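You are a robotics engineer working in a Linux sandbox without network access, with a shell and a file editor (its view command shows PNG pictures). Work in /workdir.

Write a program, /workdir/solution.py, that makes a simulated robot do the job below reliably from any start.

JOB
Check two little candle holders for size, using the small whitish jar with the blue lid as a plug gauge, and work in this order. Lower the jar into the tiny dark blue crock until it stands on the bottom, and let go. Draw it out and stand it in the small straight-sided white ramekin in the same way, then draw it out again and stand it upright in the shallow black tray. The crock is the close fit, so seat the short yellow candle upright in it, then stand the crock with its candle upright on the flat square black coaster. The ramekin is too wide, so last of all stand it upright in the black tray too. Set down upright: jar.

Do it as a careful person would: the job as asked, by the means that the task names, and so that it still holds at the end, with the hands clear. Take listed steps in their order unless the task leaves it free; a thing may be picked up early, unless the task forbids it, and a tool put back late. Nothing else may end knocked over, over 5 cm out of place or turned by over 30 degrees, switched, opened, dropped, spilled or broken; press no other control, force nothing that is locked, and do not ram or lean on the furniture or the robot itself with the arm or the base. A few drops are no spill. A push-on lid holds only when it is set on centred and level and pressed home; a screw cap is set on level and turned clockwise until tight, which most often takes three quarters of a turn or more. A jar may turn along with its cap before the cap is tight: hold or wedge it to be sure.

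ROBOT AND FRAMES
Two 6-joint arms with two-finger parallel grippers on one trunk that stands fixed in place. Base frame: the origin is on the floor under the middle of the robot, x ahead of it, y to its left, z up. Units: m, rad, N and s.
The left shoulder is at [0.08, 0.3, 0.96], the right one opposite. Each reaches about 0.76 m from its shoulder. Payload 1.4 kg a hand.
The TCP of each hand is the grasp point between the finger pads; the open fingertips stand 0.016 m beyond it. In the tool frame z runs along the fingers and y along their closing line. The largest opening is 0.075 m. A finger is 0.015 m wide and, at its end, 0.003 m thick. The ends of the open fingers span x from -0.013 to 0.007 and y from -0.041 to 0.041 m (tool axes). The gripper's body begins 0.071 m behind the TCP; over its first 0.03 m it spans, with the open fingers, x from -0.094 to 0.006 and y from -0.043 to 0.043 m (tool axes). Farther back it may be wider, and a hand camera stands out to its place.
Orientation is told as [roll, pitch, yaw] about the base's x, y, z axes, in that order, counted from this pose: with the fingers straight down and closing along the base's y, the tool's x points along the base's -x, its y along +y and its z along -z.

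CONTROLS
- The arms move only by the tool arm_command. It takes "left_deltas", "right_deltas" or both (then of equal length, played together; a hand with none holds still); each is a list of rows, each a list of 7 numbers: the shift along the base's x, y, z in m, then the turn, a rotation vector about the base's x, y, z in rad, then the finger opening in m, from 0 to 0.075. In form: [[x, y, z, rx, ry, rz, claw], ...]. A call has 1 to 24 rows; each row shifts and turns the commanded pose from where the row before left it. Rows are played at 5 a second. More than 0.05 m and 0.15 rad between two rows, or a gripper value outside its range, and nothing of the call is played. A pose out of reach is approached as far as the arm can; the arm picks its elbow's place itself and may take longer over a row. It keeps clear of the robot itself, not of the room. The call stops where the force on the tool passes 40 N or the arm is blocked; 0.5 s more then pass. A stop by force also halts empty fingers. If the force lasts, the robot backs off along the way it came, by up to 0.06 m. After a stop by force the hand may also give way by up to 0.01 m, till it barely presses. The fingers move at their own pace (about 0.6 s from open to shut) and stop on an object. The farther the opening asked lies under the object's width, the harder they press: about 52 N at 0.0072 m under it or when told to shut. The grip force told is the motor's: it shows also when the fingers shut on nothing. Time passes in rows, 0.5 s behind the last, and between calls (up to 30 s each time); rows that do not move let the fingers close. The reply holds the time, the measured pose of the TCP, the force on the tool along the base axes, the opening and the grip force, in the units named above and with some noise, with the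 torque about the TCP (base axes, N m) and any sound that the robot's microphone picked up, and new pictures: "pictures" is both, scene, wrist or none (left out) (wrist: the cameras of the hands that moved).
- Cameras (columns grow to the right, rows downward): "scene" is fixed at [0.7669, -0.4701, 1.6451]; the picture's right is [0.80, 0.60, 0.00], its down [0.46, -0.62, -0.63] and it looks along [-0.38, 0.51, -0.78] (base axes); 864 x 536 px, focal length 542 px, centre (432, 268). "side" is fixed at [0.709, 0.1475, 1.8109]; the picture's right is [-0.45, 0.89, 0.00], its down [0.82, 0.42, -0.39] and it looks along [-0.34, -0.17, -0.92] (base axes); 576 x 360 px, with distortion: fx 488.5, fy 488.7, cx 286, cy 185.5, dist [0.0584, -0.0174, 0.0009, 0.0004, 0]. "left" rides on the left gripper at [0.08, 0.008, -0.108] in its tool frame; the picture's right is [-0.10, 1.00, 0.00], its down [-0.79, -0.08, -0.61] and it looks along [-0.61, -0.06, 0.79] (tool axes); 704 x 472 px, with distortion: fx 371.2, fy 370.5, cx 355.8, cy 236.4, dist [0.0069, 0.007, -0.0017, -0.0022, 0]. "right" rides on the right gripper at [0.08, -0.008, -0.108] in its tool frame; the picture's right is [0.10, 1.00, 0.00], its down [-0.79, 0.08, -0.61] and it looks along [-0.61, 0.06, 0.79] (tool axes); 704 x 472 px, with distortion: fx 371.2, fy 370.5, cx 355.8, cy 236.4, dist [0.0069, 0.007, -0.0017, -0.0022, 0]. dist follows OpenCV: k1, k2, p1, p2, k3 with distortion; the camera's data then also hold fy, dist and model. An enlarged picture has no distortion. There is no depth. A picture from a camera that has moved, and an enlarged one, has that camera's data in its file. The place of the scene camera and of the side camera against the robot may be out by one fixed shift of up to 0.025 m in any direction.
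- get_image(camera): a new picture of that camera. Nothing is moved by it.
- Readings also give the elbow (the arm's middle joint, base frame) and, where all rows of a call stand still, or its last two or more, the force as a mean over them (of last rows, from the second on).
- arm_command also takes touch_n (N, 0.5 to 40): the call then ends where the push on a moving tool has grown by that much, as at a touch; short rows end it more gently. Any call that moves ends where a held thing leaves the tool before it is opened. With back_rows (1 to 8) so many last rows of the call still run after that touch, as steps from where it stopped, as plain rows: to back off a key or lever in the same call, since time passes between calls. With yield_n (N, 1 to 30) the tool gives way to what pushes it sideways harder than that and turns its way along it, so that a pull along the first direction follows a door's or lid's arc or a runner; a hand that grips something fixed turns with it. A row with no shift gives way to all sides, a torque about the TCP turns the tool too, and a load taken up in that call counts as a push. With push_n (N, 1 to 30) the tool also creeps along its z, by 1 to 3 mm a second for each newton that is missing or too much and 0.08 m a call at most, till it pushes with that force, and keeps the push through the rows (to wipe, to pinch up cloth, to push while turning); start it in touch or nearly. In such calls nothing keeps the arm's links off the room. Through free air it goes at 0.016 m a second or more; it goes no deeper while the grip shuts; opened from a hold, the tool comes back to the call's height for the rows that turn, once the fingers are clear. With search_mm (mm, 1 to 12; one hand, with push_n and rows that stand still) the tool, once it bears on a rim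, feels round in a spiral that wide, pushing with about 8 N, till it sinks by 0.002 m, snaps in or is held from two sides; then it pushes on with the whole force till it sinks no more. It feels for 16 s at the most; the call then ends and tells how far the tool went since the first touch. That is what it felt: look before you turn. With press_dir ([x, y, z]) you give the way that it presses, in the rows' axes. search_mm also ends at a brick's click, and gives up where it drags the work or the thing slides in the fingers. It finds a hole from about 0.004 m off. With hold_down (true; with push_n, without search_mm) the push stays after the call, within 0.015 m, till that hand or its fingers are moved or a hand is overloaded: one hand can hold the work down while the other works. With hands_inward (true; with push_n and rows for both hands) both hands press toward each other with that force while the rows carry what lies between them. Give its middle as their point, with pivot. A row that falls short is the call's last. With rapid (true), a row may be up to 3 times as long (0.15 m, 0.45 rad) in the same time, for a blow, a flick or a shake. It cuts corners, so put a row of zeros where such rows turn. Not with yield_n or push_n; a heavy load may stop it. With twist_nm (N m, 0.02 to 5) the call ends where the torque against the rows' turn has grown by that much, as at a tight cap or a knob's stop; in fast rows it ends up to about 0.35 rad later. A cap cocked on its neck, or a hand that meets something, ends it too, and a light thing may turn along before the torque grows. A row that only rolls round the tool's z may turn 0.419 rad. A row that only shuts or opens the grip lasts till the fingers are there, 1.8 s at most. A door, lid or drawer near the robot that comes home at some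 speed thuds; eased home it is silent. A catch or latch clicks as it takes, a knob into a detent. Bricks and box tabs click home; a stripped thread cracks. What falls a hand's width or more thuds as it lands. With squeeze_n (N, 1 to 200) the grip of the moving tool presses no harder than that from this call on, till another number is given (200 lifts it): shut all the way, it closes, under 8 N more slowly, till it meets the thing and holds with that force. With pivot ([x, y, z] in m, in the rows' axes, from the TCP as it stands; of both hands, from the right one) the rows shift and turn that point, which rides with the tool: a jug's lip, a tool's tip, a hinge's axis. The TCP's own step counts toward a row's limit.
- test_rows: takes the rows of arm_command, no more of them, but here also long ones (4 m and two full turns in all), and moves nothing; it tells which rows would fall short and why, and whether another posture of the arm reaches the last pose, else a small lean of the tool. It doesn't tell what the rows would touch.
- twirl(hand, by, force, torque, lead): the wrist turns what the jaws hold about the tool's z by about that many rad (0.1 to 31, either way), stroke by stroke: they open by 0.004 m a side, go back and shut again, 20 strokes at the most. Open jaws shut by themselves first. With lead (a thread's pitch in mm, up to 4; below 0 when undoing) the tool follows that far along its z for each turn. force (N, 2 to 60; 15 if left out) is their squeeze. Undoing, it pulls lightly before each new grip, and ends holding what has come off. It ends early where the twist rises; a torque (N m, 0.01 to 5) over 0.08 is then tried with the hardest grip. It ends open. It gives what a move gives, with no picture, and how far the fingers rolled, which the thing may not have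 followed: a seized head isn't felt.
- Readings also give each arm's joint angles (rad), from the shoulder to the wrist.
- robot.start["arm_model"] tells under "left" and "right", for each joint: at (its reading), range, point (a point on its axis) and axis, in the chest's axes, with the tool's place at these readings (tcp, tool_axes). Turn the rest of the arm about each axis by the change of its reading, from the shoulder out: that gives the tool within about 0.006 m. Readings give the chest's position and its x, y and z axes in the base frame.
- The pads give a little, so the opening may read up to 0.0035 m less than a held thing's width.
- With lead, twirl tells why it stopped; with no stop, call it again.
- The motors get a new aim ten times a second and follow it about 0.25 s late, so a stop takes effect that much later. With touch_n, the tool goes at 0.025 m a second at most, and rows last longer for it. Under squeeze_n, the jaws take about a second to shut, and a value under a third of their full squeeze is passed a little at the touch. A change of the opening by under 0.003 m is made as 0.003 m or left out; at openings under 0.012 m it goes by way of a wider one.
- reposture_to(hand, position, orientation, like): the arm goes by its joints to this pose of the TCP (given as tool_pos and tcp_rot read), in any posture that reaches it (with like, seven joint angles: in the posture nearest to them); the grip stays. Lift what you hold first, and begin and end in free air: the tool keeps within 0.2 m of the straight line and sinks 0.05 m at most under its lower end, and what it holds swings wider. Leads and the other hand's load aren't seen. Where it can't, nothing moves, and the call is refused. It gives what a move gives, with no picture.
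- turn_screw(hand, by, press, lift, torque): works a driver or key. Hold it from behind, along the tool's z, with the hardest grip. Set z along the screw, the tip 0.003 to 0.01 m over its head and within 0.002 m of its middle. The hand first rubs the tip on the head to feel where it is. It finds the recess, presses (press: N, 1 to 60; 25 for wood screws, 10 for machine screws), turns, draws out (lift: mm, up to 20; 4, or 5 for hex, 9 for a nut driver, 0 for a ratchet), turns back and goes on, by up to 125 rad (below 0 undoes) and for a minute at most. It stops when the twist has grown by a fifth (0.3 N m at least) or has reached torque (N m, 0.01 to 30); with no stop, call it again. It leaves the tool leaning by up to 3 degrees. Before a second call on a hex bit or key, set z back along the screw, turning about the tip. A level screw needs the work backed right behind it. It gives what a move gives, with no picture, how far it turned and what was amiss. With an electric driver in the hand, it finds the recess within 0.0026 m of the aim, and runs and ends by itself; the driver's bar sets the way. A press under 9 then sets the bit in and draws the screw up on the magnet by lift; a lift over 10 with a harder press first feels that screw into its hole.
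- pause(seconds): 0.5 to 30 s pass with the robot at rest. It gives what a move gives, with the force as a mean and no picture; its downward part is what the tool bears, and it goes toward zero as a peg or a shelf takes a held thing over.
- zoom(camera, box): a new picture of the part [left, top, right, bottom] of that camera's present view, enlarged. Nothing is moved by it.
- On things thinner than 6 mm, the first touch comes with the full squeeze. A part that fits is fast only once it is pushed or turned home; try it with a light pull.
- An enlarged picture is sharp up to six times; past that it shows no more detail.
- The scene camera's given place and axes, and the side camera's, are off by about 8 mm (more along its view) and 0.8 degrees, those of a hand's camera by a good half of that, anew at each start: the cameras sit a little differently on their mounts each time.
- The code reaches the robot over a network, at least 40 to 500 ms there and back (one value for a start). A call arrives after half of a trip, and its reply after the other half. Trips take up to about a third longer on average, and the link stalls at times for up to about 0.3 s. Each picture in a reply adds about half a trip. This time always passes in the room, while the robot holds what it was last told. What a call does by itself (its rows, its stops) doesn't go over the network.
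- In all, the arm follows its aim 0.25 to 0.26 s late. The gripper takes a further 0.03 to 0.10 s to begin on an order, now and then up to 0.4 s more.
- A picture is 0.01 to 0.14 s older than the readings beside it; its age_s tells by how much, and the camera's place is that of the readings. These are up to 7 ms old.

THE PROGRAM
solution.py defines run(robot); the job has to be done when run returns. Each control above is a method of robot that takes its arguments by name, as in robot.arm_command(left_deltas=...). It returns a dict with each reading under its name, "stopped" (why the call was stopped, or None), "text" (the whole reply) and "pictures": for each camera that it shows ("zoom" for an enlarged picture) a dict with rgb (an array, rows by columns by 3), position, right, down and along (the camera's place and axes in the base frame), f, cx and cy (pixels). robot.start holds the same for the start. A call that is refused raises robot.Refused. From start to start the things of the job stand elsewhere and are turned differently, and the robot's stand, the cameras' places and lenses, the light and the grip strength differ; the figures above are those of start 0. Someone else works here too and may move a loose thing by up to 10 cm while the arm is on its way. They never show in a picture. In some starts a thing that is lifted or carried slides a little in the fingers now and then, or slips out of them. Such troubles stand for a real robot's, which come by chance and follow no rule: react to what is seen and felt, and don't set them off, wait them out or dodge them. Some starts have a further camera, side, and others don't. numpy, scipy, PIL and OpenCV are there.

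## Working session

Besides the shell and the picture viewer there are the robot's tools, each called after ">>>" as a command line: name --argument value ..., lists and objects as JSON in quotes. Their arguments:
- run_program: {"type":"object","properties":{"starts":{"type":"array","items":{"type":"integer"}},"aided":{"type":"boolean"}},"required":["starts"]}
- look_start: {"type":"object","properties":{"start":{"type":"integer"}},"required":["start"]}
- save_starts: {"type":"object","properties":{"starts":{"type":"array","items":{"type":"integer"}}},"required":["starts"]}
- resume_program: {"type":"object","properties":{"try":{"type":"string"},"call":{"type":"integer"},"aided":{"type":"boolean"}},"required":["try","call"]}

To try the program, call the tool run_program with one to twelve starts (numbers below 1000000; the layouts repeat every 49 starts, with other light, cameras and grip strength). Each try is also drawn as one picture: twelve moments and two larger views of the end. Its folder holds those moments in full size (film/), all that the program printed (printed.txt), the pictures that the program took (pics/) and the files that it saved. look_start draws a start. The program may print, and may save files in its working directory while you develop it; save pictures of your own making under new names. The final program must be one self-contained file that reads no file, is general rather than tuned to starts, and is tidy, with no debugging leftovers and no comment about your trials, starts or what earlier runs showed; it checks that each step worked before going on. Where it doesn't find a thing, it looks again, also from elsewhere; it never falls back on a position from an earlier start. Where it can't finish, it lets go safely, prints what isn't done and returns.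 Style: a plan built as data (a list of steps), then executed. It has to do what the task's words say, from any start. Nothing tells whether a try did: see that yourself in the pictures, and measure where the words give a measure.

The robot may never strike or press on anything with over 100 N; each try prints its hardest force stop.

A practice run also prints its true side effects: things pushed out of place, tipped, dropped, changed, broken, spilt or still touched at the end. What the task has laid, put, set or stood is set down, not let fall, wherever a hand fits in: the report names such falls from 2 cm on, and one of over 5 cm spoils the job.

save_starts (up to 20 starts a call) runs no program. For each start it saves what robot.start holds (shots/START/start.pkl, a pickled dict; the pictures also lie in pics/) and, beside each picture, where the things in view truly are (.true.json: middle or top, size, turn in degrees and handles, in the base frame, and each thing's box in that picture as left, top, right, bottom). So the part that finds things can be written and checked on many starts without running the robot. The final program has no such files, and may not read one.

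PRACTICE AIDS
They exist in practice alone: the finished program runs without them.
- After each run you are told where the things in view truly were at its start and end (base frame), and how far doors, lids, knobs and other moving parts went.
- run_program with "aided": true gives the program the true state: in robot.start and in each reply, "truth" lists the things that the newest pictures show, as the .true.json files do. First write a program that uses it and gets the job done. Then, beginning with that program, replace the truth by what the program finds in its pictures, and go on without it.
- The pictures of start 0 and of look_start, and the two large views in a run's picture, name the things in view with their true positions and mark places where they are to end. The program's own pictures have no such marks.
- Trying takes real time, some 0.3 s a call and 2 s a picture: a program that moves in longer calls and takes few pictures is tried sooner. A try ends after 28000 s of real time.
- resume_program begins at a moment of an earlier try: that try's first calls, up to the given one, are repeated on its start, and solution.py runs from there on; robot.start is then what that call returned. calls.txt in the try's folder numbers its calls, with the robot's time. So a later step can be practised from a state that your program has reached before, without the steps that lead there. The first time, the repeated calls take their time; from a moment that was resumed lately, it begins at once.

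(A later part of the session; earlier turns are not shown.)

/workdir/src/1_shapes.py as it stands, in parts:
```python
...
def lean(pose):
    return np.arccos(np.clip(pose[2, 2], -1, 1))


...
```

>>> run_program --starts '[3,4,5,6,7,8]' --aided true

```text
start 3: the program ran to its end; ended at 408 s after 293 calls; force stops 0; side effects: none; picture: runs/009_start3/film.png
truly, at the start (base frame, m): miniature jar middle [0.492, -0.083, 0.917], turned 9.0 degrees; blue pot top [0.621, -0.273, 0.886], turned 147.0 degrees; ramekin top [0.604, 0.132, 0.888], turned 96.0 degrees; black drip tray middle [0.523, 0.319, 0.892], turned -120.0 degrees; votive candle middle [0.568, -0.055, 0.905], turned 82.0 degrees; miniature blue crock middle [0.621, -0.273, 0.908], turned 147.0 degrees; slate coaster middle [0.449, -0.327, 0.884], turned 30.0 degrees; ramekin middle [0.604, 0.132, 0.897], turned 96.0 degrees; canning table middle drawer middle [0.606, 0.35, 0.743], slid to 0.0 (shut 0.0, open 0.36); canning table right drawer middle [0.606, -0.243, 0.743], slid to 0.0 (shut 0.0, open 0.36); half-frozen pork cube middle [0.737, 0.403, 0.898], turned 150.0 degrees
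truly, at the end (base frame, m): miniature jar middle [0.557, 0.369, 0.921], turned 50.0 degrees; blue pot top [0.457, -0.327, 0.894], turned 148.0 degrees; ramekin top [0.502, 0.28, 0.892], turned 110.0 degrees; black drip tray middle [0.523, 0.319, 0.892], turned -120.0 degrees; votive candle middle [0.458, -0.326, 0.919], turned 47.0 degrees; miniature blue crock middle [0.457, -0.327, 0.916], turned 148.0 degrees; slate coaster middle [0.449, -0.327, 0.884], turned 30.0 degrees; ramekin middle [0.502, 0.28, 0.901], turned 110.0 degrees
truly, parts that move: canning table middle drawer slides from 0 (shut) to 360 (open) mm: 0 at the start, 0 to 0 on the way, 0 at the end; canning table right drawer slides from 0 (shut) to 360 (open) mm: 0 at the start, 0 to 0 on the way, 0 at the end; citrus press lever turns from 0 (shut) to 85 (open) degrees: 0 at the start, 0 to 0 on the way, 0 at the end
ramekin to tray: the ramekin does not stand right

start 4: the program ran to its end; ended at 425 s after 306 calls; force stops 0; side effects: none; picture: runs/009_start4/film.png
truly, at the start (base frame, m): miniature jar middle [0.567, 0.043, 0.917], turned 71.0 degrees; blue pot top [0.687, -0.08, 0.886], turned -5.0 degrees; ramekin top [0.661, 0.05, 0.888], turned -41.0 degrees; black drip tray middle [0.567, 0.252, 0.892], turned 52.0 degrees; votive candle middle [0.528, -0.148, 0.905], turned 61.0 degrees; miniature blue crock middle [0.687, -0.08, 0.908], turned -5.0 degrees; slate coaster middle [0.655, -0.34, 0.884], turned 167.0 degrees; ramekin middle [0.661, 0.05, 0.897], turned -41.0 degrees; canning table middle drawer middle [0.656, 0.4, 0.743], slid to 0.0 (shut 0.0, open 0.36); canning table right drawer middle [0.656, -0.193, 0.743], slid to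 0.0 (shut 0.0, open 0.36); juice glass middle [0.81, -0.3, 0.925], turned -90.0 degrees; half-frozen pork cube middle [0.787, 0.453, 0.898], turned 150.0 degrees; half-frozen pork cube middle [0.81, 0.414, 0.898], turned -90.0 degrees; pork dish middle [0.81, 0.44, 0.895], turned -90.0 degrees
truly, at the end (base frame, m): miniature jar middle [0.613, 0.304, 0.921], turned 81.0 degrees; blue pot top [0.661, -0.34, 0.894], turned -24.0 degrees; ramekin top [0.545, 0.225, 0.892], turned -41.0 degrees; black drip tray middle [0.567, 0.252, 0.892], turned 52.0 degrees; votive candle middle [0.66, -0.34, 0.919], turned 39.0 degrees; miniature blue crock middle [0.661, -0.34, 0.916], turned -24.0 degrees; slate coaster middle [0.655, -0.34, 0.884], turned 167.0 degrees; ramekin middle [0.545, 0.225, 0.901], turned -41.0 degrees
truly, parts that move: canning table middle drawer slides from 0 (shut) to 360 (open) mm: 0 at the start, 0 to 0 on the way, 0 at the end; canning table right drawer slides from 0 (shut) to 360 (open) mm: 0 at the start, 0 to 0 on the way, 0 at the end; citrus press lever turns from 0 (shut) to 85 (open) degrees: 0 at the start, 0 to 0 on the way, 0 at the end; tortilla press lever turns from 0 (shut) to 100 (open) degrees: -0 at the start, -0 to -0 on the way, -0 at the end
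jar to crock: the crock is not where it should be
jar to ramekin: the jar does not go down
jar to ramekin: the ramekin is not where it should be

start 5: the program ran to its end; ended at 361 s after 256 calls; force stops 0; side effects: none; picture: runs/009_start5/film.png
truly, at the start (base frame, m): miniature jar middle [0.443, -0.083, 0.917], turned -81.0 degrees; blue pot top [0.628, -0.151, 0.886], turned -83.0 degrees; ramekin top [0.545, -0.031, 0.888], turned 45.0 degrees; black drip tray middle [0.583, 0.221, 0.892], turned 89.0 degrees; votive candle middle [0.518, -0.148, 0.905], turned -125.0 degrees; miniature blue crock middle [0.628, -0.151, 0.908], turned -83.0 degrees; slate coaster middle [0.547, -0.282, 0.884], turned 178.0 degrees; ramekin middle [0.545, -0.031, 0.897], turned 45.0 degrees; canning table middle drawer middle [0.606, 0.35, 0.743], slid to 0.0 (shut 0.0, open 0.36); canning table right drawer middle [0.606, -0.243, 0.743], slid to 0.0 (shut 0.0, open 0.36); half-frozen pork cube middle [0.737, 0.403, 0.898], turned 150.0 degrees
truly, at the end (base frame, m): miniature jar middle [0.577, 0.156, 0.921], turned -71.0 degrees; blue pot top [0.552, -0.283, 0.894], turned -95.0 degrees; ramekin top [0.593, 0.262, 0.892], turned 75.0 degrees; black drip tray middle [0.582, 0.221, 0.892], turned 89.0 degrees; votive candle middle [0.553, -0.283, 0.919], turned -145.0 degrees; miniature blue crock middle [0.552, -0.283, 0.916], turned -95.0 degrees; slate coaster middle [0.547, -0.282, 0.884], turned 178.0 degrees; ramekin middle [0.593, 0.262, 0.901], turned 75.0 degrees
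truly, parts that move: canning table middle drawer slides from 0 (shut) to 360 (open) mm: 0 at the start, 0 to 0 on the way, 0 at the end; canning table right drawer slides from 0 (shut) to 360 (open) mm: 0 at the start, 0 to 0 on the way, 0 at the end; citrus press lever turns from 0 (shut) to 85 (open) degrees: 0 at the start, 0 to 0 on the way, 0 at the end

start 6: the program ran to its end; ended at 388 s after 260 calls; force stops 0; side effects: none; picture: runs/009_start6/film.png
truly, at the start (base frame, m): miniature jar middle [0.479, -0.017, 0.917], turned 38.0 degrees; blue pot top [0.555, -0.149, 0.886], turned -6.0 degrees; ramekin top [0.56, 0.07, 0.888], turned 90.0 degrees; black drip tray middle [0.447, 0.186, 0.892], turned 178.0 degrees; votive candle middle [0.453, -0.158, 0.905], turned -120.0 degrees; miniature blue crock middle [0.555, -0.149, 0.908], turned -6.0 degrees; slate coaster middle [0.52, -0.261, 0.884], turned -136.0 degrees; ramekin middle [0.56, 0.07, 0.897], turned 90.0 degrees; canning table middle drawer middle [0.556, 0.4, 0.743], slid to 0.0 (shut 0.0, open 0.36); canning table right drawer middle [0.556, -0.193, 0.743], slid to 0.0 (shut 0.0, open 0.36); half-frozen pork cube middle [0.687, 0.453, 0.898], turned 150.0 degrees; juice glass middle [0.71, -0.3, 0.925], turned -90.0 degrees; half-frozen pork cube middle [0.71, 0.414, 0.898], turned -90.0 degrees; pork dish middle [0.71, 0.44, 0.895], turned -90.0 degrees; half-frozen pork cube middle [0.733, 0.453, 0.898], turned 30.0 degrees
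truly, at the end (base frame, m): miniature jar middle [0.502, 0.169, 0.921], turned 57.0 degrees; blue pot top [0.53, -0.262, 0.894], turned -26.0 degrees; ramekin top [0.43, 0.178, 0.892], turned 83.0 degrees; black drip tray middle [0.447, 0.186, 0.892], turned 178.0 degrees; votive candle middle [0.531, -0.262, 0.919], turned -137.0 degrees; miniature blue crock middle [0.53, -0.262, 0.916], turned -26.0 degrees; slate coaster middle [0.52, -0.261, 0.884], turned -136.0 degrees; ramekin middle [0.43, 0.178, 0.901], turned 83.0 degrees
truly, parts that move: canning table middle drawer slides from 0 (shut) to 360 (open) mm: 0 at the start, 0 to 0 on the way, 0 at the end; canning table right drawer slides from 0 (shut) to 360 (open) mm: 0 at the start, 0 to 0 on the way, 0 at the end; citrus press lever turns from 0 (shut) to 85 (open) degrees: 0 at the start, 0 to 0 on the way, 0 at the end; tortilla press lever turns from 0 (shut) to 100 (open) degrees: -0 at the start, -0 to -0 on the way, -0 at the end
ramekin to tray: the tray is not where it should be

start 7: the program ran to its end; ended at 456 s after 171 calls; force stops 0; side effects: miniature jar was dropped, not set down; miniature jar was let fall 8 cm into its place; picture: runs/009_start7/film.png
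truly, at the start (base frame, m): miniature jar middle [0.508, -0.015, 0.917], turned 158.0 degrees; blue pot top [0.597, -0.039, 0.886], turned -142.0 degrees; ramekin top [0.61, 0.1, 0.888], turned -108.0 degrees; black drip tray middle [0.54, 0.349, 0.892], turned -9.0 degrees; votive candle middle [0.476, -0.151, 0.905], turned 80.0 degrees; miniature blue crock middle [0.597, -0.039, 0.908], turned -142.0 degrees; slate coaster middle [0.576, -0.344, 0.884], turned -38.0 degrees; ramekin middle [0.61, 0.1, 0.897], turned -108.0 degrees; canning table right drawer middle [0.606, -0.193, 0.743], slid to 0.0 (shut 0.0, open 0.36); canning table middle drawer middle [0.606, 0.4, 0.743], slid to 0.0 (shut 0.0, open 0.36)
truly, at the end (base frame, m): miniature jar middle [0.506, 0.132, 0.901], turned -117.0 degrees; blue pot top [0.602, -0.037, 0.886], turned -142.0 degrees; ramekin top [0.625, 0.101, 0.888], turned -108.0 degrees; black drip tray middle [0.54, 0.349, 0.892], turned -9.0 degrees; votive candle middle [0.476, -0.151, 0.905], turned 80.0 degrees; miniature blue crock middle [0.602, -0.037, 0.908], turned -142.0 degrees; slate coaster middle [0.576, -0.344, 0.884], turned -38.0 degrees; ramekin middle [0.625, 0.101, 0.897], turned -108.0 degrees; half-frozen pork cube middle [0.737, 0.453, 0.898], turned 150.0 degrees
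truly, parts that move: canning table right drawer slides from 0 (shut) to 360 (open) mm: 0 at the start, 0 to 0 on the way, 0 at the end; canning table middle drawer slides from 0 (shut) to 360 (open) mm: 0 at the start, 0 to 0 on the way, 0 at the end; citrus press lever turns from 0 (shut) to 85 (open) degrees: 0 at the start, 0 to 0 on the way, 0 at the end
jar to ramekin: the jar has slipped out of the fingers
jar to ramekin: the left hand was stopped on its way
jar to ramekin: the left hand was stopped on its way
jar to ramekin: the left hand was stopped on its way
jar to ramekin: the left hand was stopped on its way
jar to ramekin: the left hand was stopped on its way
jar to ramekin: the left hand was stopped on its way
jar to ramekin: the left hand was stopped on its way

start 8: the program ran to its end; ended at 441 s after 284 calls; force stops 0; side effects: none; picture: runs/009_start8/film.png
truly, at the start (base frame, m): miniature jar middle [0.501, 0.039, 0.917], turned 24.0 degrees; blue pot top [0.702, -0.154, 0.886], turned -85.0 degrees; ramekin top [0.642, 0.108, 0.888], turned 63.0 degrees; black drip tray middle [0.56, 0.295, 0.892], turned -41.0 degrees; votive candle middle [0.585, -0.044, 0.905], turned -97.0 degrees; miniature blue crock middle [0.702, -0.154, 0.908], turned -85.0 degrees; slate coaster middle [0.665, -0.301, 0.884], turned -33.0 degrees; ramekin middle [0.642, 0.108, 0.897], turned 63.0 degrees; canning table middle drawer middle [0.656, 0.45, 0.743], slid to 0.0 (shut 0.0, open 0.36); canning table right drawer middle [0.656, -0.143, 0.743], slid to 0.0 (shut 0.0, open 0.36); juice glass middle [0.81, -0.25, 0.925], turned -90.0 degrees; half-frozen pork cube middle [0.787, 0.503, 0.898], turned 150.0 degrees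; half-frozen pork cube middle [0.81, 0.464, 0.898], turned -90.0 degrees
truly, at the end (base frame, m): miniature jar middle [0.611, 0.243, 0.921], turned 33.0 degrees; blue pot top [0.67, -0.3, 0.894], turned -101.0 degrees; ramekin top [0.529, 0.315, 0.892], turned 82.0 degrees; black drip tray middle [0.56, 0.295, 0.892], turned -41.0 degrees; votive candle middle [0.669, -0.3, 0.919], turned -131.0 degrees; miniature blue crock middle [0.67, -0.3, 0.916], turned -101.0 degrees; slate coaster middle [0.665, -0.301, 0.884], turned -33.0 degrees; ramekin middle [0.529, 0.315, 0.901], turned 82.0 degrees
truly, parts that move: canning table middle drawer slides from 0 (shut) to 360 (open) mm: 0 at the start, 0 to 0 on the way, 0 at the end; canning table right drawer slides from 0 (shut) to 360 (open) mm: 0 at the start, 0 to 0 on the way, 0 at the end; citrus press lever turns from 0 (shut) to 85 (open) degrees: 0 at the start, 0 to 0 on the way, 0 at the end
jar to crock: the crock is not where it should be
jar to ramekin: the ramekin has been moved
jar to ramekin: the jar has slipped out of the fingers
```

```bash
cd /workdir/runs; cat > ../dev/sb.sh <<'EOF'
#!/bin/bash
# sb.sh run before after : the log round each setback
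grep -B${2:-6} -A${3:-2} SETBACK /workdir/runs/$1/dbg.txt | cut -c1-${4:-215}
EOF
chmod +x ../dev/sb.sh; echo == 7; ../dev/sb.sh 009_start7 14 12 | head -48; echo == 8; ../dev/sb.sh 009_start8 9 7
```

```text
== 7
  c69 t103 l n1 d[2.5 -1.4 -5.6] got[2.4 -2.0 -6.2] F[-6 4 -2] o75.0 g0 
L12 c70 l jar: ram 0.05/0.2 cro 0.88/0.7 coa 0.93/0.5 jar 0.89/0.6 | jump[-0.0 -1.4 -1.4][0.1 -0.1 -0.1] 0.5s 
  c71 t104 l n2 d[16.1 -7.5 -9.5] got[15.9 -9.4 -7.2] F[-7 4 -2] o75.0 g0 
  c72 t105 l n1 d[6.7 -1.2 -6.4] got[5.7 -0.7 -5.7] F[-5 3 -0] o75.0 g0 
L13 c73 l jar: cro 0.88/0.8 coa 0.96/0.4 jar 0.81/0.6 | jump[0.4 -0.6 -0.8][0.0 0.1 0.0] 0.4s 
  c74 t109 l n6 d[0.0 0.0 0.0] got[0.3 0.4 -0.1] F[-6 3 -0] o38.9 g31 
  c75 t110 l n2 d[0.2 -0.1 15.0] got[-3.0 1.7 4.6] F[-7 4 -3] o38.9 g31 
  c76 t111 l n2 d[3.2 -1.8 14.8] got[2.5 -1.7 9.5] F[-8 4 -4] o38.9 g30 
  c77 t112 l n2 d[0.9 -0.2 14.9] got[0.6 -0.3 4.2] F[-4 1 -4] o38.9 g30 
  c78 t112 l n2 d[0.3 0.1 14.9] got[1.6 0.4 9.0] F[-7 3 -6] o38.9 g31 
  c79 t114 l n2 d[-1.1 -0.4 15.0] got[-1.0 -1.9 20.9] F[12 -7 2] o38.9 g30 
  c80 t115 l n2 d[0.2 1.4 15.1] got[1.0 1.4 24.8] F[-6 4 -4] o38.9 g30 
  c81 t120 l n20 d[-64.9 161.3 -18.5] got[-56.7 147.8 -9.6] F[2 -1 1] o0.0 g21 stopped in row 20 (left hand): the held thing left the tool; the commanded pose is now the measured one
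  TEXT time_s: 120.5 | left_tool_pos: [0.5488, 0.1152, 1.0146] | left_tcp_rot: [-0.162, -1.024, -0.237] | left_ft_force: [2.2, -0.7, 1.3] | left_moment: [0.0, -0.01, -0.05] | left_opening: 0.0 | left_grip_force: 21.
SETBACK c81 the jar has slipped out of the fingers
  c82 t122 l n4 d[0.0 0.0 0.0] got[0.2 0.4 0.0] F[0 -0 0] o74.5 g0 
  c83 t124 l n7 d[-50.6 20.4 45.0] got[-47.3 18.8 47.3] F[4 -2 2] o74.5 g0 
  c84 t130 l n24 d[-206.4 298.9 1.3] got[-209.4 300.6 -1.8] F[1 -1 -1] o74.5 g0 
  c85 t133 l n12 d[-139.8 98.6 -9.9] got[-139.2 98.4 -10.3] F[2 -2 -4] o74.5 g0 
W8 c86 unseen ['jar'] moved ['ramekin[13 -0]'] maperr ram[11 -2] cro[11 0] can[12 -2] tra[9 -1] coa[13 -1] jar[54 -20]
  c87 t139 l n20 d[114.3 -94.2 3.1] got[111.6 -92.2 4.1] F[-0 1 -0] o74.5 g0 
  c88 t144 r n20 d[117.7 88.5 -4.0] got[118.1 85.0 -4.7] F[-1 -2 -0] o75.0 g0 
W9 c89 unseen ['jar'] moved [] maperr ram[11 -2] cro[11 0] can[12 -2] tra[9 -1] coa[13 -1] jar[54 -20]
  c90 t149 l n20 d[41.4 -141.9 -0.8] got[42.7 -144.0 -3.1] F[-1 1 -2] o74.5 g0 
  c91 t154 r n20 d[42.0 141.7 0.9] got[40.3 143.4 3.7] F[2 -1 2] o75.0 g0 
W10 c92 unseen ['jar'] moved [] maperr ram[11 -2] cro[11 0] can[12 -2] tra[9 -1] coa[13 -1] jar[54 -20]
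  c93 t160 l n24 d[-152.3 234.3 2.1] got[-153.7 232.3 1.7] F[-2 -3 -5] o74.5 g0 
  c94 t165 r n20 d[-154.6 -229.1 -3.1] got[-152.9 -225.8 -3.5] F[1 3 -3] o75.0 g0 
  c95 t170 l n23 d[171.3 -136.2 3.8] got[171.6 -136.3 -1.7] F[-5 -2 -4] o74.5 g0 
  TEXT time_s: 170.2 | left_tool_pos: [0.3253, 0.3932, 1.0508] | left_tcp_rot: [-0.016, -0.096, 0.429] | left_ft_force: [-4.7, -2.0, -3.8] | left_moment: [0.04, -0.04, 0.04] | left_opening: 0.0745 | left_grip_force:
  c96 t175 l n20 d[-0.3 0.2 5.5] got[-3.3 4.4 -5.4] F[-3 -0 -3] o74.5 g0 
  TEXT time_s: 174.9 | left_tool_pos: [0.322, 0.3976, 1.0454] | left_tcp_rot: [-0.03, -0.08, 0.44] | left_ft_force: [-2.6, -0.3, -2.7] | left_moment: [0.04, -0.02, 0.1] | left_opening: 0.0745 | left_grip_force: 0.0 
SETBACK c96 the left hand was stopped on its way
  c97 t180 l n24 d[-143.2 118.4 -15.2] got[-141.5 117.0 -18.0] F[1 -3 -5] o74.5 g0 
  c98 t181 l n2 d[-24.1 15.5 22.7] got[-24.3 15.4 22.4] F[1 2 -1] o74.5 g0 
W11 c99 unseen ['jar'] moved [] maperr ram[11 -2] cro[11 0] can[12 -2] tra[9 -1] coa[13 -1] jar[54 -20]
  c100 t187 l n20 d[110.8 -90.7 3.2] got[110.6 -89.4 4.8] F[0 0 -3] o74.5 g0 
  c101 t192 r n20 d[112.4 85.6 0.8] got[113.1 80.2 -0.3] F[-0 -1 0] o75.0 g0 
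W12 c102 unseen ['jar'] moved [] maperr ram[11 -2] cro[11 0] can[12 -2] tra[9 -1] coa[13 -1] jar[54 -20]
  c103 t197 l n20 d[39.4 -141.3 -1.4] got[41.9 -140.6 2.9] F[2 2 3] o74.5 g0 
  c104 t202 r n20 d[41.8 143.8 1.2] got[42.5 146.0 0.6] F[2 -2 2] o75.0 g0 
W13 c105 unseen ['jar'] moved [] maperr ram[11 -2] cro[11 0] can[12 -2] tra[9 -1] coa[13 -1] jar[54 -20]
  c106 t208 l n24 d[-154.3 231.5 -4.5] got[-155.3 230.8 -2.6] F[1 -1 -1] o74.5 g0 
  c107 t213 r n20 d[-157.3 -229.9 0.3] got[-157.5 -225.4 0.1] F[0 1 -1] o75.0 g0 
  c108 t217 l n20 d[171.4 -137.3 1.4] got[167.1 -136.1 -7.7] F[-4 -1 -3] o74.5 g0 
  TEXT time_s: 217.4 | left_tool_pos: [0.3205, 0.3947, 1.0472] | left_tcp_rot: [-0.014, -0.08, 0.405] | left_ft_force: [-3.5, -1.0, -2.9] | left_moment: [0.03, -0.04, -0.03] | left_opening: 0.0745 | left_grip_force:
  c109 t222 l n20 d[4.3 -1.2 9.1] got[4.5 -2.4 -1.0] F[-4 -1 -3] o74.5 g0 
  TEXT time_s: 222.2 | left_tool_pos: [0.325, 0.3923, 1.0462] | left_tcp_rot: [-0.035, -0.082, 0.368] | left_ft_force: [-3.6, -1.1, -2.6] | left_moment: [-0.03, -0.03, -0.01] | left_opening: 0.0745 | left_grip_force
== 8
  c21 t45 r n2 d[1.7 1.4 13.5] got[2.8 1.4 14.0] F[3 4 -3] o38.0 g30 
  c22 t50 r n24 d[114.3 -212.1 59.5] got[109.5 -208.5 71.1] F[-9 -2 -5] o38.0 g30 
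W5 c23 unseen [] moved [] maperr ram[10 2] cro[10 -1] can[8 2] tra[9 1] coa[9 -1]
L5 c24 r crock: jar 0.80/0.7 cro 0.71/0.1 | jump[0.1 -4.4 -1.4][-0.2 0.1 -0.4] slip[0.6 0.1 -1.1] lean1.9 rel[-96.8 -18.9 100.8] true[-92 -10 103] 0.3s 
  c25 t53 r n6 d[56.5 12.2 -19.4] got[59.1 11.4 -16.7] F[-13 -2 -5] o38.0 g30 
  c26 t54 r n1 d[5.8 2.0 -4.6] got[5.6 1.5 -4.8] F[-9 -2 -4] o38.0 g30 
L6 c27 r crock: jar 0.84/0.7 cro 0.56/0.3 | jump[0.2 0.3 -2.1][0.1 0.1 -0.2] slip[0.2 -0.1 -0.4] lean0.3 rel[-35.4 -6.1 75.7] true[-29 3 81] 0.3s 
  c28 t56 r n3 d[27.7 5.3 -3.9] got[28.9 6.9 -2.8] F[-11 -2 -5] o38.0 g30 
  c29 t57 r n1 d[7.5 -0.0 -2.3] got[6.9 0.4 -2.8] F[-11 -1 -5] o38.0 g30 
SETBACK c30 the crock is not where it should be
L7 c30 r crock: jar 0.82/0.7 cro 0.23/0.2 | jump[1.0 -0.3 0.1][0.0 0.1 -0.1] slip[0.0 0.0 0.0] lean0.4 rel[0.4 0.4 69.6] true[6 11 74] 0.3s FAIL the crock is not where it should be
  c31 t59 r n2 d[-0.3 -0.0 15.0] got[0.0 -0.2 15.0] F[-14 -3 -6] o38.0 g30 
  c32 t64 r n20 d[-158.2 271.0 -30.6] got[-156.2 265.9 -28.2] F[1 1 1] o38.0 g30 
W6 c33 unseen [] moved [] maperr ram[10 2] cro[11 1] can[8 2] tra[9 1] coa[9 -1]
MOVE right jar > crock [0 0 0] tilt 59 effort 3.2
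  c34 t69 r n20 d[69.3 -283.5 31.2] got[69.6 -279.2 18.7] F[9 2 1] o38.0 g30 
W7 c35 unseen [] moved [] maperr ram[10 2] cro[11 1] can[8 2] tra[9 1] coa[9 -1]
--
  c58 t100 r n24 d[-332.0 -265.1 26.2] got[-332.2 -265.3 34.3] F[3 -0 3] o74.9 g0 
  c59 t103 r n12 d[-180.4 -113.0 11.9] got[-182.4 -112.8 9.3] F[1 2 -4] o74.9 g0 
  c60 t109 l n24 d[246.7 -224.1 -32.1] got[242.8 -220.1 -29.4] F[-5 -1 -2] o74.9 g0 
  c61 t112 l n10 d[65.3 -132.2 5.5] got[67.0 -133.7 6.6] F[-6 2 -3] o74.9 g0 
W8 c62 unseen ['crock'] moved [] maperr ram[10 2] cro[6 0] can[8 2] tra[9 1] coa[9 -1] jar[9 1]
L13 c63 l ramekin: ram 0.86/1.0 cro 0.68/0.6 can 0.97/1.0 tra 0.80/0.5 coa 0.99/1.0 jar 0.90/0.3 | jump[4.3 7.3 -1.5][-1.2 1.6 -0.4] 0.9s 
MOVE left ramekin > None [560 120 0] tilt 45 effort 8.4
  c64 t121 l n20 d[134.7 -51.3 -72.7] got[134.8 -51.7 -68.6] F[4 -2 2] o74.9 g0 
W9 c65 unseen [] moved ['ramekin[-79 -21]'] maperr ram[8 3] cro[8 0] can[7 2] tra[6 3] coa[8 -2] jar[9 -0]
SETBACK c65 the ramekin has been moved
  c66 t127 l n24 d[-252.0 280.0 51.9] got[-246.9 279.2 47.8] F[4 -0 2] o74.9 g0 
  c67 t131 l n16 d[-203.9 121.7 43.9] got[-207.7 123.4 41.5] F[0 -0 -2] o74.9 g0 
W10 c68 unseen [] moved [] maperr ram[8 3] cro[8 0] can[7 2] tra[6 3] coa[8 -2] jar[9 -0]
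MOVE right jar > ramekin [0 0 0] tilt 60 effort 3.0
  c69 t137 r n24 d[336.7 221.7 -32.3] got[333.8 219.2 -30.9] F[-6 -1 -4] o74.9 g0 
  c70 t140 r n12 d[170.5 156.2 -18.5] got[171.5 156.2 -14.9] F[-9 -2 -3] o74.9 g0 
W11 c71 unseen [] moved [] maperr ram[8 3] cro[8 0] can[7 2] tra[6 3] coa[8 -2] jar[9 -0]
--
L16 c81 r jar: cro 0.90/0.7 jar 0.74/0.6 | jump[1.7 0.5 -0.6][0.3 -0.1 -0.3] 0.3s 
  c82 t150 r n1 d[-1.5 -2.0 0.7] got[-1.0 -1.7 -3.8] F[10 3 2] o74.9 g0 
  c83 t150 r n1 d[0.5 -2.0 4.4] got[-0.3 -2.6 -1.7] F[-5 -0 -2] o74.9 g0 
  c84 t151 r n1 d[0.8 0.6 6.1] got[1.3 0.9 6.6] F[-6 -0 -3] o74.9 g0 
  c85 t154 r n6 d[0.0 0.0 0.0] got[0.5 -0.1 1.0] F[4 1 -0] o38.4 g30 
  c86 t155 r n2 d[-0.3 -0.0 15.0] got[-4.2 -1.1 2.2] F[-8 -1 -4] o38.4 g30 
  c87 t156 r n2 d[3.9 1.1 15.2] got[5.4 1.5 19.2] F[-1 -1 -2] o32.7 g0 
  c88 t157 r n2 d[-1.8 -0.4 14.9] got[-0.4 -0.8 -1.1] F[-9 -2 -3] o14.4 g0 stopped in row 1 (right hand): the held thing left the tool; the commanded pose is now the measured one
  TEXT time_s: 157.0 | left_tool_pos: [0.1349, 0.5265, 1.0524] | left_tcp_rot: [0.026, -0.518, 1.213] | left_ft_force: [0.5, 0.8, -0.2] | left_moment: [0.0, 0.0, 0.01] | left_opening: 0.0749 | left_grip_force: 0.1 |
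SETBACK c88 the jar has slipped out of the fingers
  c89 t159 r n4 d[0.0 0.0 0.0] got[0.0 0.6 1.1] F[-6 -1 -2] o74.5 g0 
  c90 t161 r n7 d[-54.6 -11.3 43.1] got[-53.3 -11.2 36.0] F[10 2 2] o74.5 g0 
  c91 t166 r n24 d[-299.6 -240.1 21.1] got[-298.4 -240.9 30.3] F[1 0 1] o74.5 g0 
  c92 t170 r n16 d[-211.7 -135.0 11.1] got[-212.3 -134.3 7.8] F[0 2 -4] o74.5 g0 
W12 c93 unseen [] moved [] maperr ram[8 3] cro[12 1] can[7 2] tra[6 3] coa[8 -2] jar[15 -1]
MOVE right jar > ramekin [0 0 0] tilt 60 effort 3.5
  c94 t176 r n24 d[331.7 226.0 -33.2] got[326.8 221.4 -32.8] F[-6 -0 -3] o74.5 g0 
```

View /workdir/runs/009_start7/film.png

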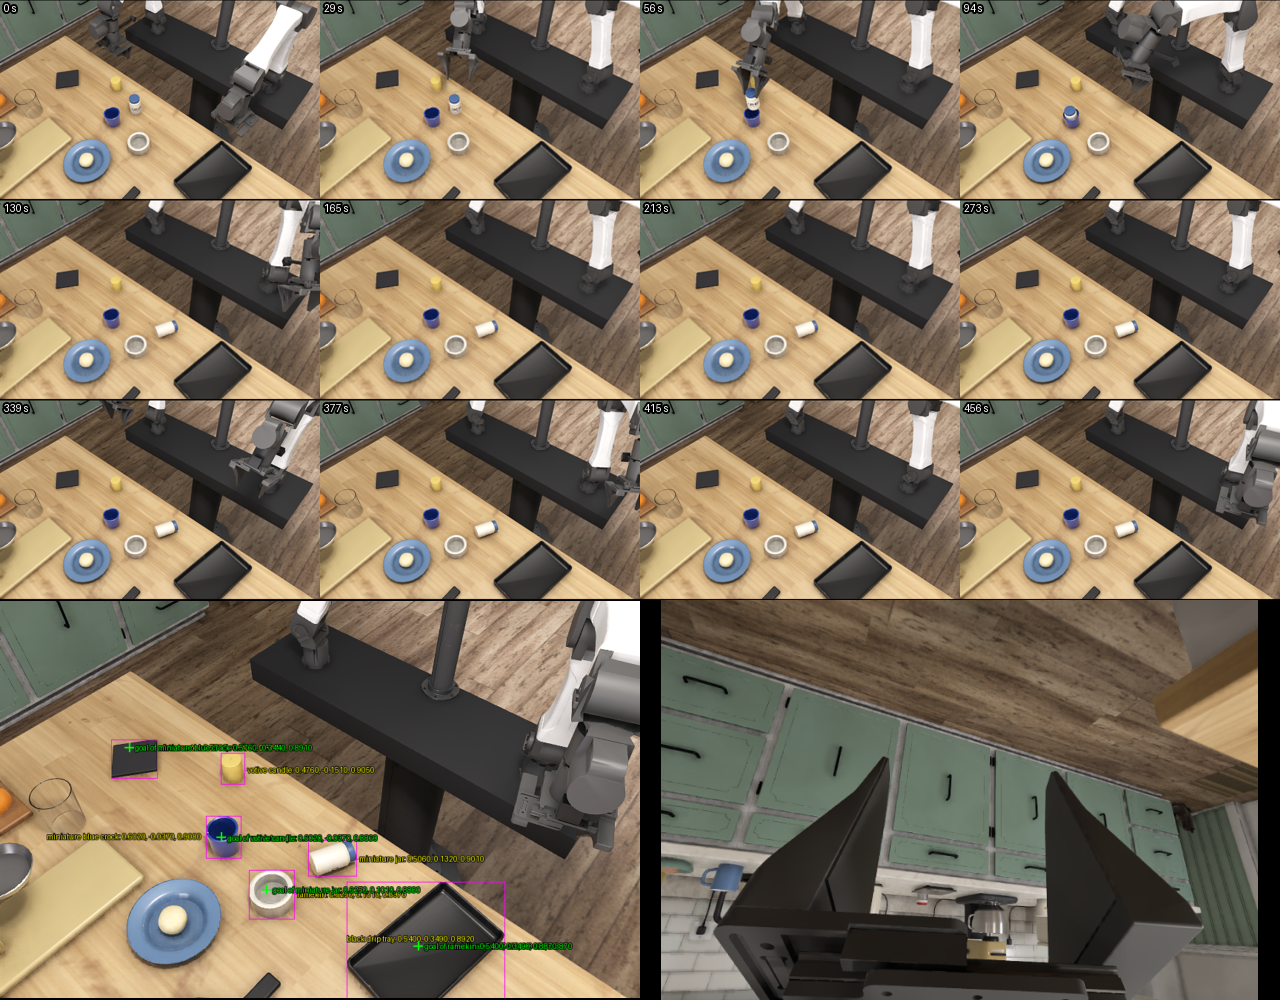

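```bash
cd /workdir/runs; echo == 3; ../dev/sb.sh 009_start3 12 1; echo == 4; ../dev/sb.sh 009_start4 14 1; echo == 6; ../dev/sb.sh 009_start6 4 1; python - <<'EOF'
import re,glob,numpy as np
for f in sorted(glob.glob('00[679]_*/dbg.txt')):
    out=[]
    for l in open(f):
        m=re.search(r'^(L\d+) .*?: (\w+) .*slip\[(.*?)\] lean(\S+)',l)
        if m:
            v=np.array(m[3].split(),float)
            if np.linalg.norm(v)>2.5 or float(m[4])>3: out.append('%s %s %s %s'%(m[1],m[2],v,m[4]))
    print(f,out)
EOF
```

```text
== 3
  c244 t341 l n3 d[20.9 -0.5 -18.7] got[21.4 -0.2 -17.6] F[-3 0 -1] o67.9 g30 
  c245 t342 l n1 d[5.2 -0.2 -6.1] got[5.0 -0.7 -6.4] F[-4 1 -2] o67.9 g32 
L46 c246 l tray: ram 0.72/0.8 tra 0.95/0.6 jar 0.56/0.5 | jump[0.0 -0.0 0.7][-0.2 0.0 -0.0] slip[-0.3 0.1 0.4] lean0.3 rel[-22.3 -39.1 20.3] true[-21 -39 17] 0.4s 
  c247 t344 l n2 d[-0.7 0.4 -7.3] got[5.2 -0.2 0.5] F[0 -0 2] o67.9 g31 
  c248 t345 l n2 d[0.0 0.0 -6.0] got[-0.9 0.3 -7.2] F[0 -1 1] o67.9 g31 
  c249 t346 l n2 d[0.0 0.0 -6.0] got[2.5 0.0 -0.9] F[1 1 3] o67.9 g31 
  c250 t347 l n2 d[0.0 0.0 -6.0] got[3.4 0.7 -0.2] F[1 -1 5] o67.6 g29 
  c251 t348 l n2 d[0.0 0.0 -6.0] got[2.9 -0.2 -1.3] F[-1 -0 6] o66.8 g29 
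  c252 t349 l n1 d[0.0 0.0 4.0] got[0.0 -0.3 0.3] F[1 1 4] o66.8 g29 
  c253 t351 l n4 d[0.0 0.0 0.0] got[-2.2 0.4 -6.8] F[-1 -0 2] o74.9 g0 
  c254 t353 l n8 d[-53.7 -0.4 51.1] got[-54.7 -0.8 42.7] F[3 1 1] o74.9 g0 
L47 c255 l ramekin: tra 0.74/0.8 jar 0.56/0.4 ram 0.80/1.0 | jump[0.4 0.5 0.0][-0.4 0.0 0.2] z8.1 lean0.3 0.4s 
SETBACK c255 the ramekin does not stand right
  c256 t359 l n24 d[-318.0 270.5 99.8] got[-321.8 268.9 98.8] F[1 -2 -4] o74.9 g0 
== 4
L2 c11 r jar: ram 0.92/0.5 cro 0.96/0.5 jar 0.90/0.8 tra 0.26/0.7 | jump[-0.6 3.6 -3.3][-0.2 0.2 0.2] 0.3s 
  c12 t34 r n4 d[24.6 9.4 -26.3] got[19.8 8.9 -33.9] F[-5 -2 1] o75.0 g0 
  c13 t35 r n1 d[10.3 3.5 2.1] got[10.4 3.6 2.0] F[-6 -3 -0] o75.0 g0 
L3 c14 r jar: ram 0.30/0.6 cro 0.96/0.4 jar 0.84/0.8 tra 0.72/0.7 | jump[2.3 2.5 0.0][0.2 0.1 -0.5] 0.3s 
  c15 t37 r n2 d[14.9 5.8 -10.5] got[15.8 6.9 -8.5] F[-6 -4 0] o75.0 g0 
  c16 t37 r n1 d[5.9 1.8 -6.3] got[5.3 1.6 -7.2] F[-4 -4 -0] o75.0 g0 
L4 c17 r jar: ram 0.60/0.6 cro 0.71/0.4 jar 0.76/1.0 tra 0.77/0.7 | jump[1.7 0.8 0.4][-0.2 -0.1 0.1] 0.4s 
  c18 t41 r n6 d[0.0 0.0 0.0] got[2.7 0.8 3.2] F[-2 -0 1] o38.2 g35 
  c19 t42 r n2 d[0.1 0.0 15.0] got[-1.3 -1.2 1.4] F[-2 -2 -3] o38.2 g35 
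  c20 t43 r n2 d[1.4 1.2 15.0] got[-1.0 -0.3 0.8] F[-3 -3 -4] o38.2 g36 
  c21 t44 r n2 d[2.4 1.6 15.0] got[2.0 1.7 11.8] F[6 4 -3] o38.2 g36 
  c22 t45 r n1 d[0.4 -0.1 6.1] got[1.0 0.0 6.4] F[-5 -2 -4] o38.2 g36 
  c23 t50 r n20 d[-20.4 -118.6 58.8] got[-18.4 -114.4 70.5] F[4 4 2] o38.2 g35 
W5 c24 unseen [] moved [] maperr ram[14 11] cro[11 11] can[11 9] tra[10 8] coa[13 10]
SETBACK c25 the crock is not where it should be
L5 c25 r crock: jar 0.82/0.6 ram 0.88/0.3 cro 0.00/0.0 | jump[0.6 0.1 -0.1][0.0 0.0 -0.0] slip[0.0 0.0 0.0] lean1.5 rel[-137.0 3.4 102.0] true[-137 7 102] 0.3s FAIL the crock is not where it should be
--
  c88 t133 r n1 d[-0.7 2.7 -5.9] got[1.2 2.8 -5.9] F[-7 -4 -2] o36.9 g35 
  c89 t134 r n1 d[-1.9 2.7 -5.5] got[1.3 3.1 0.6] F[8 5 2] o36.9 g34 
  c90 t135 r n1 d[-3.2 -0.4 -6.1] got[-0.2 0.4 -0.3] F[8 3 2] o36.9 g35 
  c91 t136 r n1 d[-3.0 -0.8 -5.8] got[-1.2 0.3 -0.5] F[-2 -1 -0] o36.9 g34 
  c92 t137 r n1 d[-1.8 -1.1 -5.3] got[-0.5 -0.1 0.2] F[8 4 2] o36.9 g35 
L17 c93 r ramekin: jar 0.88/0.6 ram 0.90/0.1 tra 0.68/0.1 | jump[1.3 0.8 2.5][-0.1 -0.1 -0.1] slip[0.0 0.0 -0.1] lean1.4 rel[4.6 4.0 51.2] true[10 8 55] 0.4s 
  c94 t139 r n5 d[-3.9 -3.5 -18.2] got[-0.4 -1.1 -0.9] F[10 6 4] o36.9 g34 
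  c95 t140 r n2 d[0.0 0.0 -6.0] got[-0.2 0.8 -0.3] F[7 5 4] o36.9 g35 
  c96 t141 r n2 d[0.0 0.0 -6.0] got[-0.1 0.1 -0.9] F[5 2 5] o36.9 g35 
  c97 t142 r n2 d[0.0 0.0 -6.0] got[1.2 1.2 0.4] F[4 2 7] o36.9 g35 
  c98 t143 r n2 d[0.0 0.0 -6.0] got[0.5 0.4 -0.6] F[-1 -1 6] o36.9 g35 
  c99 t144 r n2 d[0.0 0.0 -6.0] got[0.9 1.1 -0.2] F[3 0 7] o36.9 g35 
  c100 t145 r n2 d[0.0 0.0 -6.0] got[1.2 0.5 -0.1] F[3 2 7] o36.9 g35 
  c101 t146 r n2 d[0.0 0.0 -6.0] got[1.7 0.5 -0.5] F[1 0 8] o36.9 g35 
SETBACK c101 the jar does not go down
  c102 t147 r n2 d[-0.0 -0.0 15.0] got[-0.8 -1.0 0.6] F[-0 0 3] o36.9 g34 
  c103 t148 r n2 d[0.8 0.9 15.0] got[-3.1 -1.0 0.4] F[-3 -2 2] o36.9 g35 
  c104 t149 r n2 d[3.9 1.9 15.0] got[0.1 0.2 0.5] F[-3 -3 2] o36.9 g34 
  c105 t150 r n2 d[3.8 1.7 15.0] got[0.7 0.1 1.0] F[1 1 2] o36.9 g35 
  c106 t151 r n2 d[3.1 1.6 15.0] got[-0.2 0.0 0.5] F[0 -0 -1] o36.9 g34 
  c107 t152 r n2 d[3.3 1.6 15.0] got[-0.2 -1.4 2.6] F[-16 -9 -5] o36.9 g34 
  c108 t153 r n2 d[3.5 3.0 15.0] got[2.9 2.2 10.9] F[4 2 -0] o36.9 g35 
  c109 t154 r n1 d[0.6 0.8 9.6] got[0.9 2.6 12.0] F[-6 -5 -3] o36.9 g35 
  c110 t159 r n20 d[-91.4 17.9 -12.6] got[-92.0 18.7 -21.1] F[6 4 1] o36.9 g35 
W10 c111 unseen [] moved [] maperr ram[7 9] cro[12 12] can[11 9] tra[10 7] coa[13 10]
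MOVE right jar > ramekin [0 0 0] tilt 67 effort 3.7
  c112 t164 r n20 d[-38.4 -97.2 22.4] got[-39.1 -94.2 26.1] F[3 2 -1] o36.9 g35 
W11 c113 unseen [] moved [] maperr ram[7 9] cro[12 12] can[11 9] tra[10 7] coa[13 10]
SETBACK c114 the ramekin is not where it should be
L18 c114 r ramekin: jar 0.90/0.6 ram 0.00/0.0 cro 0.27/0.4 tra 0.82/0.4 | jump[0.5 0.1 0.1][0.1 -0.0 -0.0] slip[0.0 0.0 0.0] lean0.1 rel[-121.5 -66.9 83.9] true[-127 -66 86] 0.4s FAIL the ramekin is not where it sho
== 6
  c228 t338 l n1 d[-1.7 0.6 -1.1] got[0.0 0.1 0.0] F[-3 -0 -2] o69.8 g34 
L45 c229 l tray: ram 0.67/0.8 tra 0.38/0.6 coa 0.63/0.8 jar 0.95/0.7 cro 0.63/1.0 can 1.00/0.1 | jump[-1.0 0.2 0.2][0.0 0.1 -0.2] slip[0.3 -0.2 -0.4] lean0.3 rel[-68.9 9.8 44.6] true[-69 8 41] 0.7s 
  c230 t340 l n3 d[18.4 -6.2 -18.8] got[14.4 -4.7 -20.7] F[-3 0 -1] o69.8 g34 
  c231 t342 l n1 d[8.7 -3.4 -3.3] got[9.2 -3.2 -3.6] F[-5 2 -2] o69.8 g34 
SETBACK c232 the tray is not where it should be
L46 c232 l tray: ram 0.55/0.8 tra 0.30/0.7 coa 0.78/0.6 jar 0.79/0.8 cro 0.64/1.0 can 0.00/0.0 | jump[-0.2 -0.3 0.5][0.1 0.0 -0.1] slip[0.0 0.0 0.0] lean0.5 rel[-44.7 2.0 20.0] true[-45 1 17] 0.8s FAIL the tray is n
006_start0/dbg.txt ['L14 jar [-2.8  0.   3.9] 2.0']
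007_start1/dbg.txt ['L38 cro [-1.5 -0.2  2.4] 0.2']
007_start2/dbg.txt ['L24 jar [-1.8 -0.1  2.7] 1.0']
007_start3/dbg.txt ['L5 jar [ 1.1  0.2 -2.8] 0.8']
007_start4/dbg.txt []
007_start5/dbg.txt ['L24 jar [-2.  -0.   2.1] 1.0']
007_start6/dbg.txt []
009_start3/dbg.txt ['L22 jar [ 1.5 -0.1 -2.2] 1.7']
009_start4/dbg.txt ['L14 jar [ 2.9  0.2 -4.8] 4.1', 'L19 jar [-0.   0.1 -0.4] 3.5']
009_start5/dbg.txt []
009_start6/dbg.txt ['L5 jar [ 1.4  0.  -2.1] 0.7', 'L22 jar [-2.7 -0.5  5.3] 2.3']
009_start7/dbg.txt []
009_start8/dbg.txt ['L20 jar [ 0.1  0.1 -0.7] 3.6']
```

```bash
cd /workdir; cat dev/mo.py; R=runs; python dev/mo.py /tmp/m.png 3 0.7 $R/009_start4/looks/{005,014,016,017}.jpg $R/009_start8/looks/{005,006,007}.jpg $R/009_start3/looks/047.jpg $R/009_start6/looks/046.jpg; grep '^L1[1-7] ' $R/009_start4/dbg.txt | cut -c1-220
```

```text
import sys, cv2, numpy as np
# mo.py out cols scale files...
out,cols,sc=sys.argv[1],int(sys.argv[2]),float(sys.argv[3])
ims=[cv2.imread(f) for f in sys.argv[4:]]
ims=[cv2.resize(i,None,fx=sc,fy=sc,interpolation=cv2.INTER_AREA if sc<1 else cv2.INTER_CUBIC) for i in ims]
H=max(i.shape[0] for i in ims);W=max(i.shape[1] for i in ims)
rows=(len(ims)+cols-1)//cols
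m=np.zeros((rows*H,cols*W,3),np.uint8)
for k,(i,f) in enumerate(zip(ims,sys.argv[4:])):
    cv2.putText(i,f.split('/')[-1][:-4],(4,14),0,0.5,(0,0,255),1)
    m[k//cols*H:k//cols*H+i.shape[0],k%cols*W:k%cols*W+i.shape[1]]=i
cv2.imwrite(out,m)
L11 c59 r jar: ram 0.96/0.4 cro 0.96/0.6 jar 0.48/0.7 | jump[1.2 1.3 1.0][-0.1 -0.1 0.5] 0.3s 
L12 c62 r jar: ram 0.93/0.3 cro 0.92/0.6 tra 0.00/0.0 jar 0.58/0.6 | jump[0.0 0.7 0.7][0.0 -0.1 0.1] 0.5s 
L13 c67 r jar: cro 0.93/0.8 jar 0.69/0.6 | jump[1.2 0.0 -0.3][0.1 0.1 0.1] 0.3s 
L14 c80 r ramekin: jar 0.81/0.6 ram 0.55/0.1 cro 0.54/0.8 tra 0.50/0.6 | jump[-2.3 1.4 -0.5][0.0 0.3 0.4] slip[2.9 0.2 -4.8] lean4.1 rel[-130.9 -72.1 69.6] true[-122 -73 71] 0.4s 
L15 c84 r ramekin: jar 0.88/0.6 ram 0.66/0.1 cro 0.99/0.4 tra 0.85/0.4 | jump[2.9 -0.7 -0.6][0.1 -0.2 -0.2] slip[0.3 -0.1 -0.4] lean0.4 rel[-72.6 -48.0 67.6] true[-69 -44 70] 0.5s 
L16 c87 r ramekin: jar 0.87/0.6 ram 0.39/0.1 tra 0.39/0.1 | jump[0.7 -2.5 -4.0][-0.2 0.2 0.1] slip[0.0 -0.0 0.1] lean0.4 rel[1.2 -5.5 54.7] true[7 1 61] 0.4s 
L17 c93 r ramekin: jar 0.88/0.6 ram 0.90/0.1 tra 0.68/0.1 | jump[1.3 0.8 2.5][-0.1 -0.1 -0.1] slip[0.0 0.0 -0.1] lean1.4 rel[4.6 4.0 51.2] true[10 8 55] 0.4s 
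```

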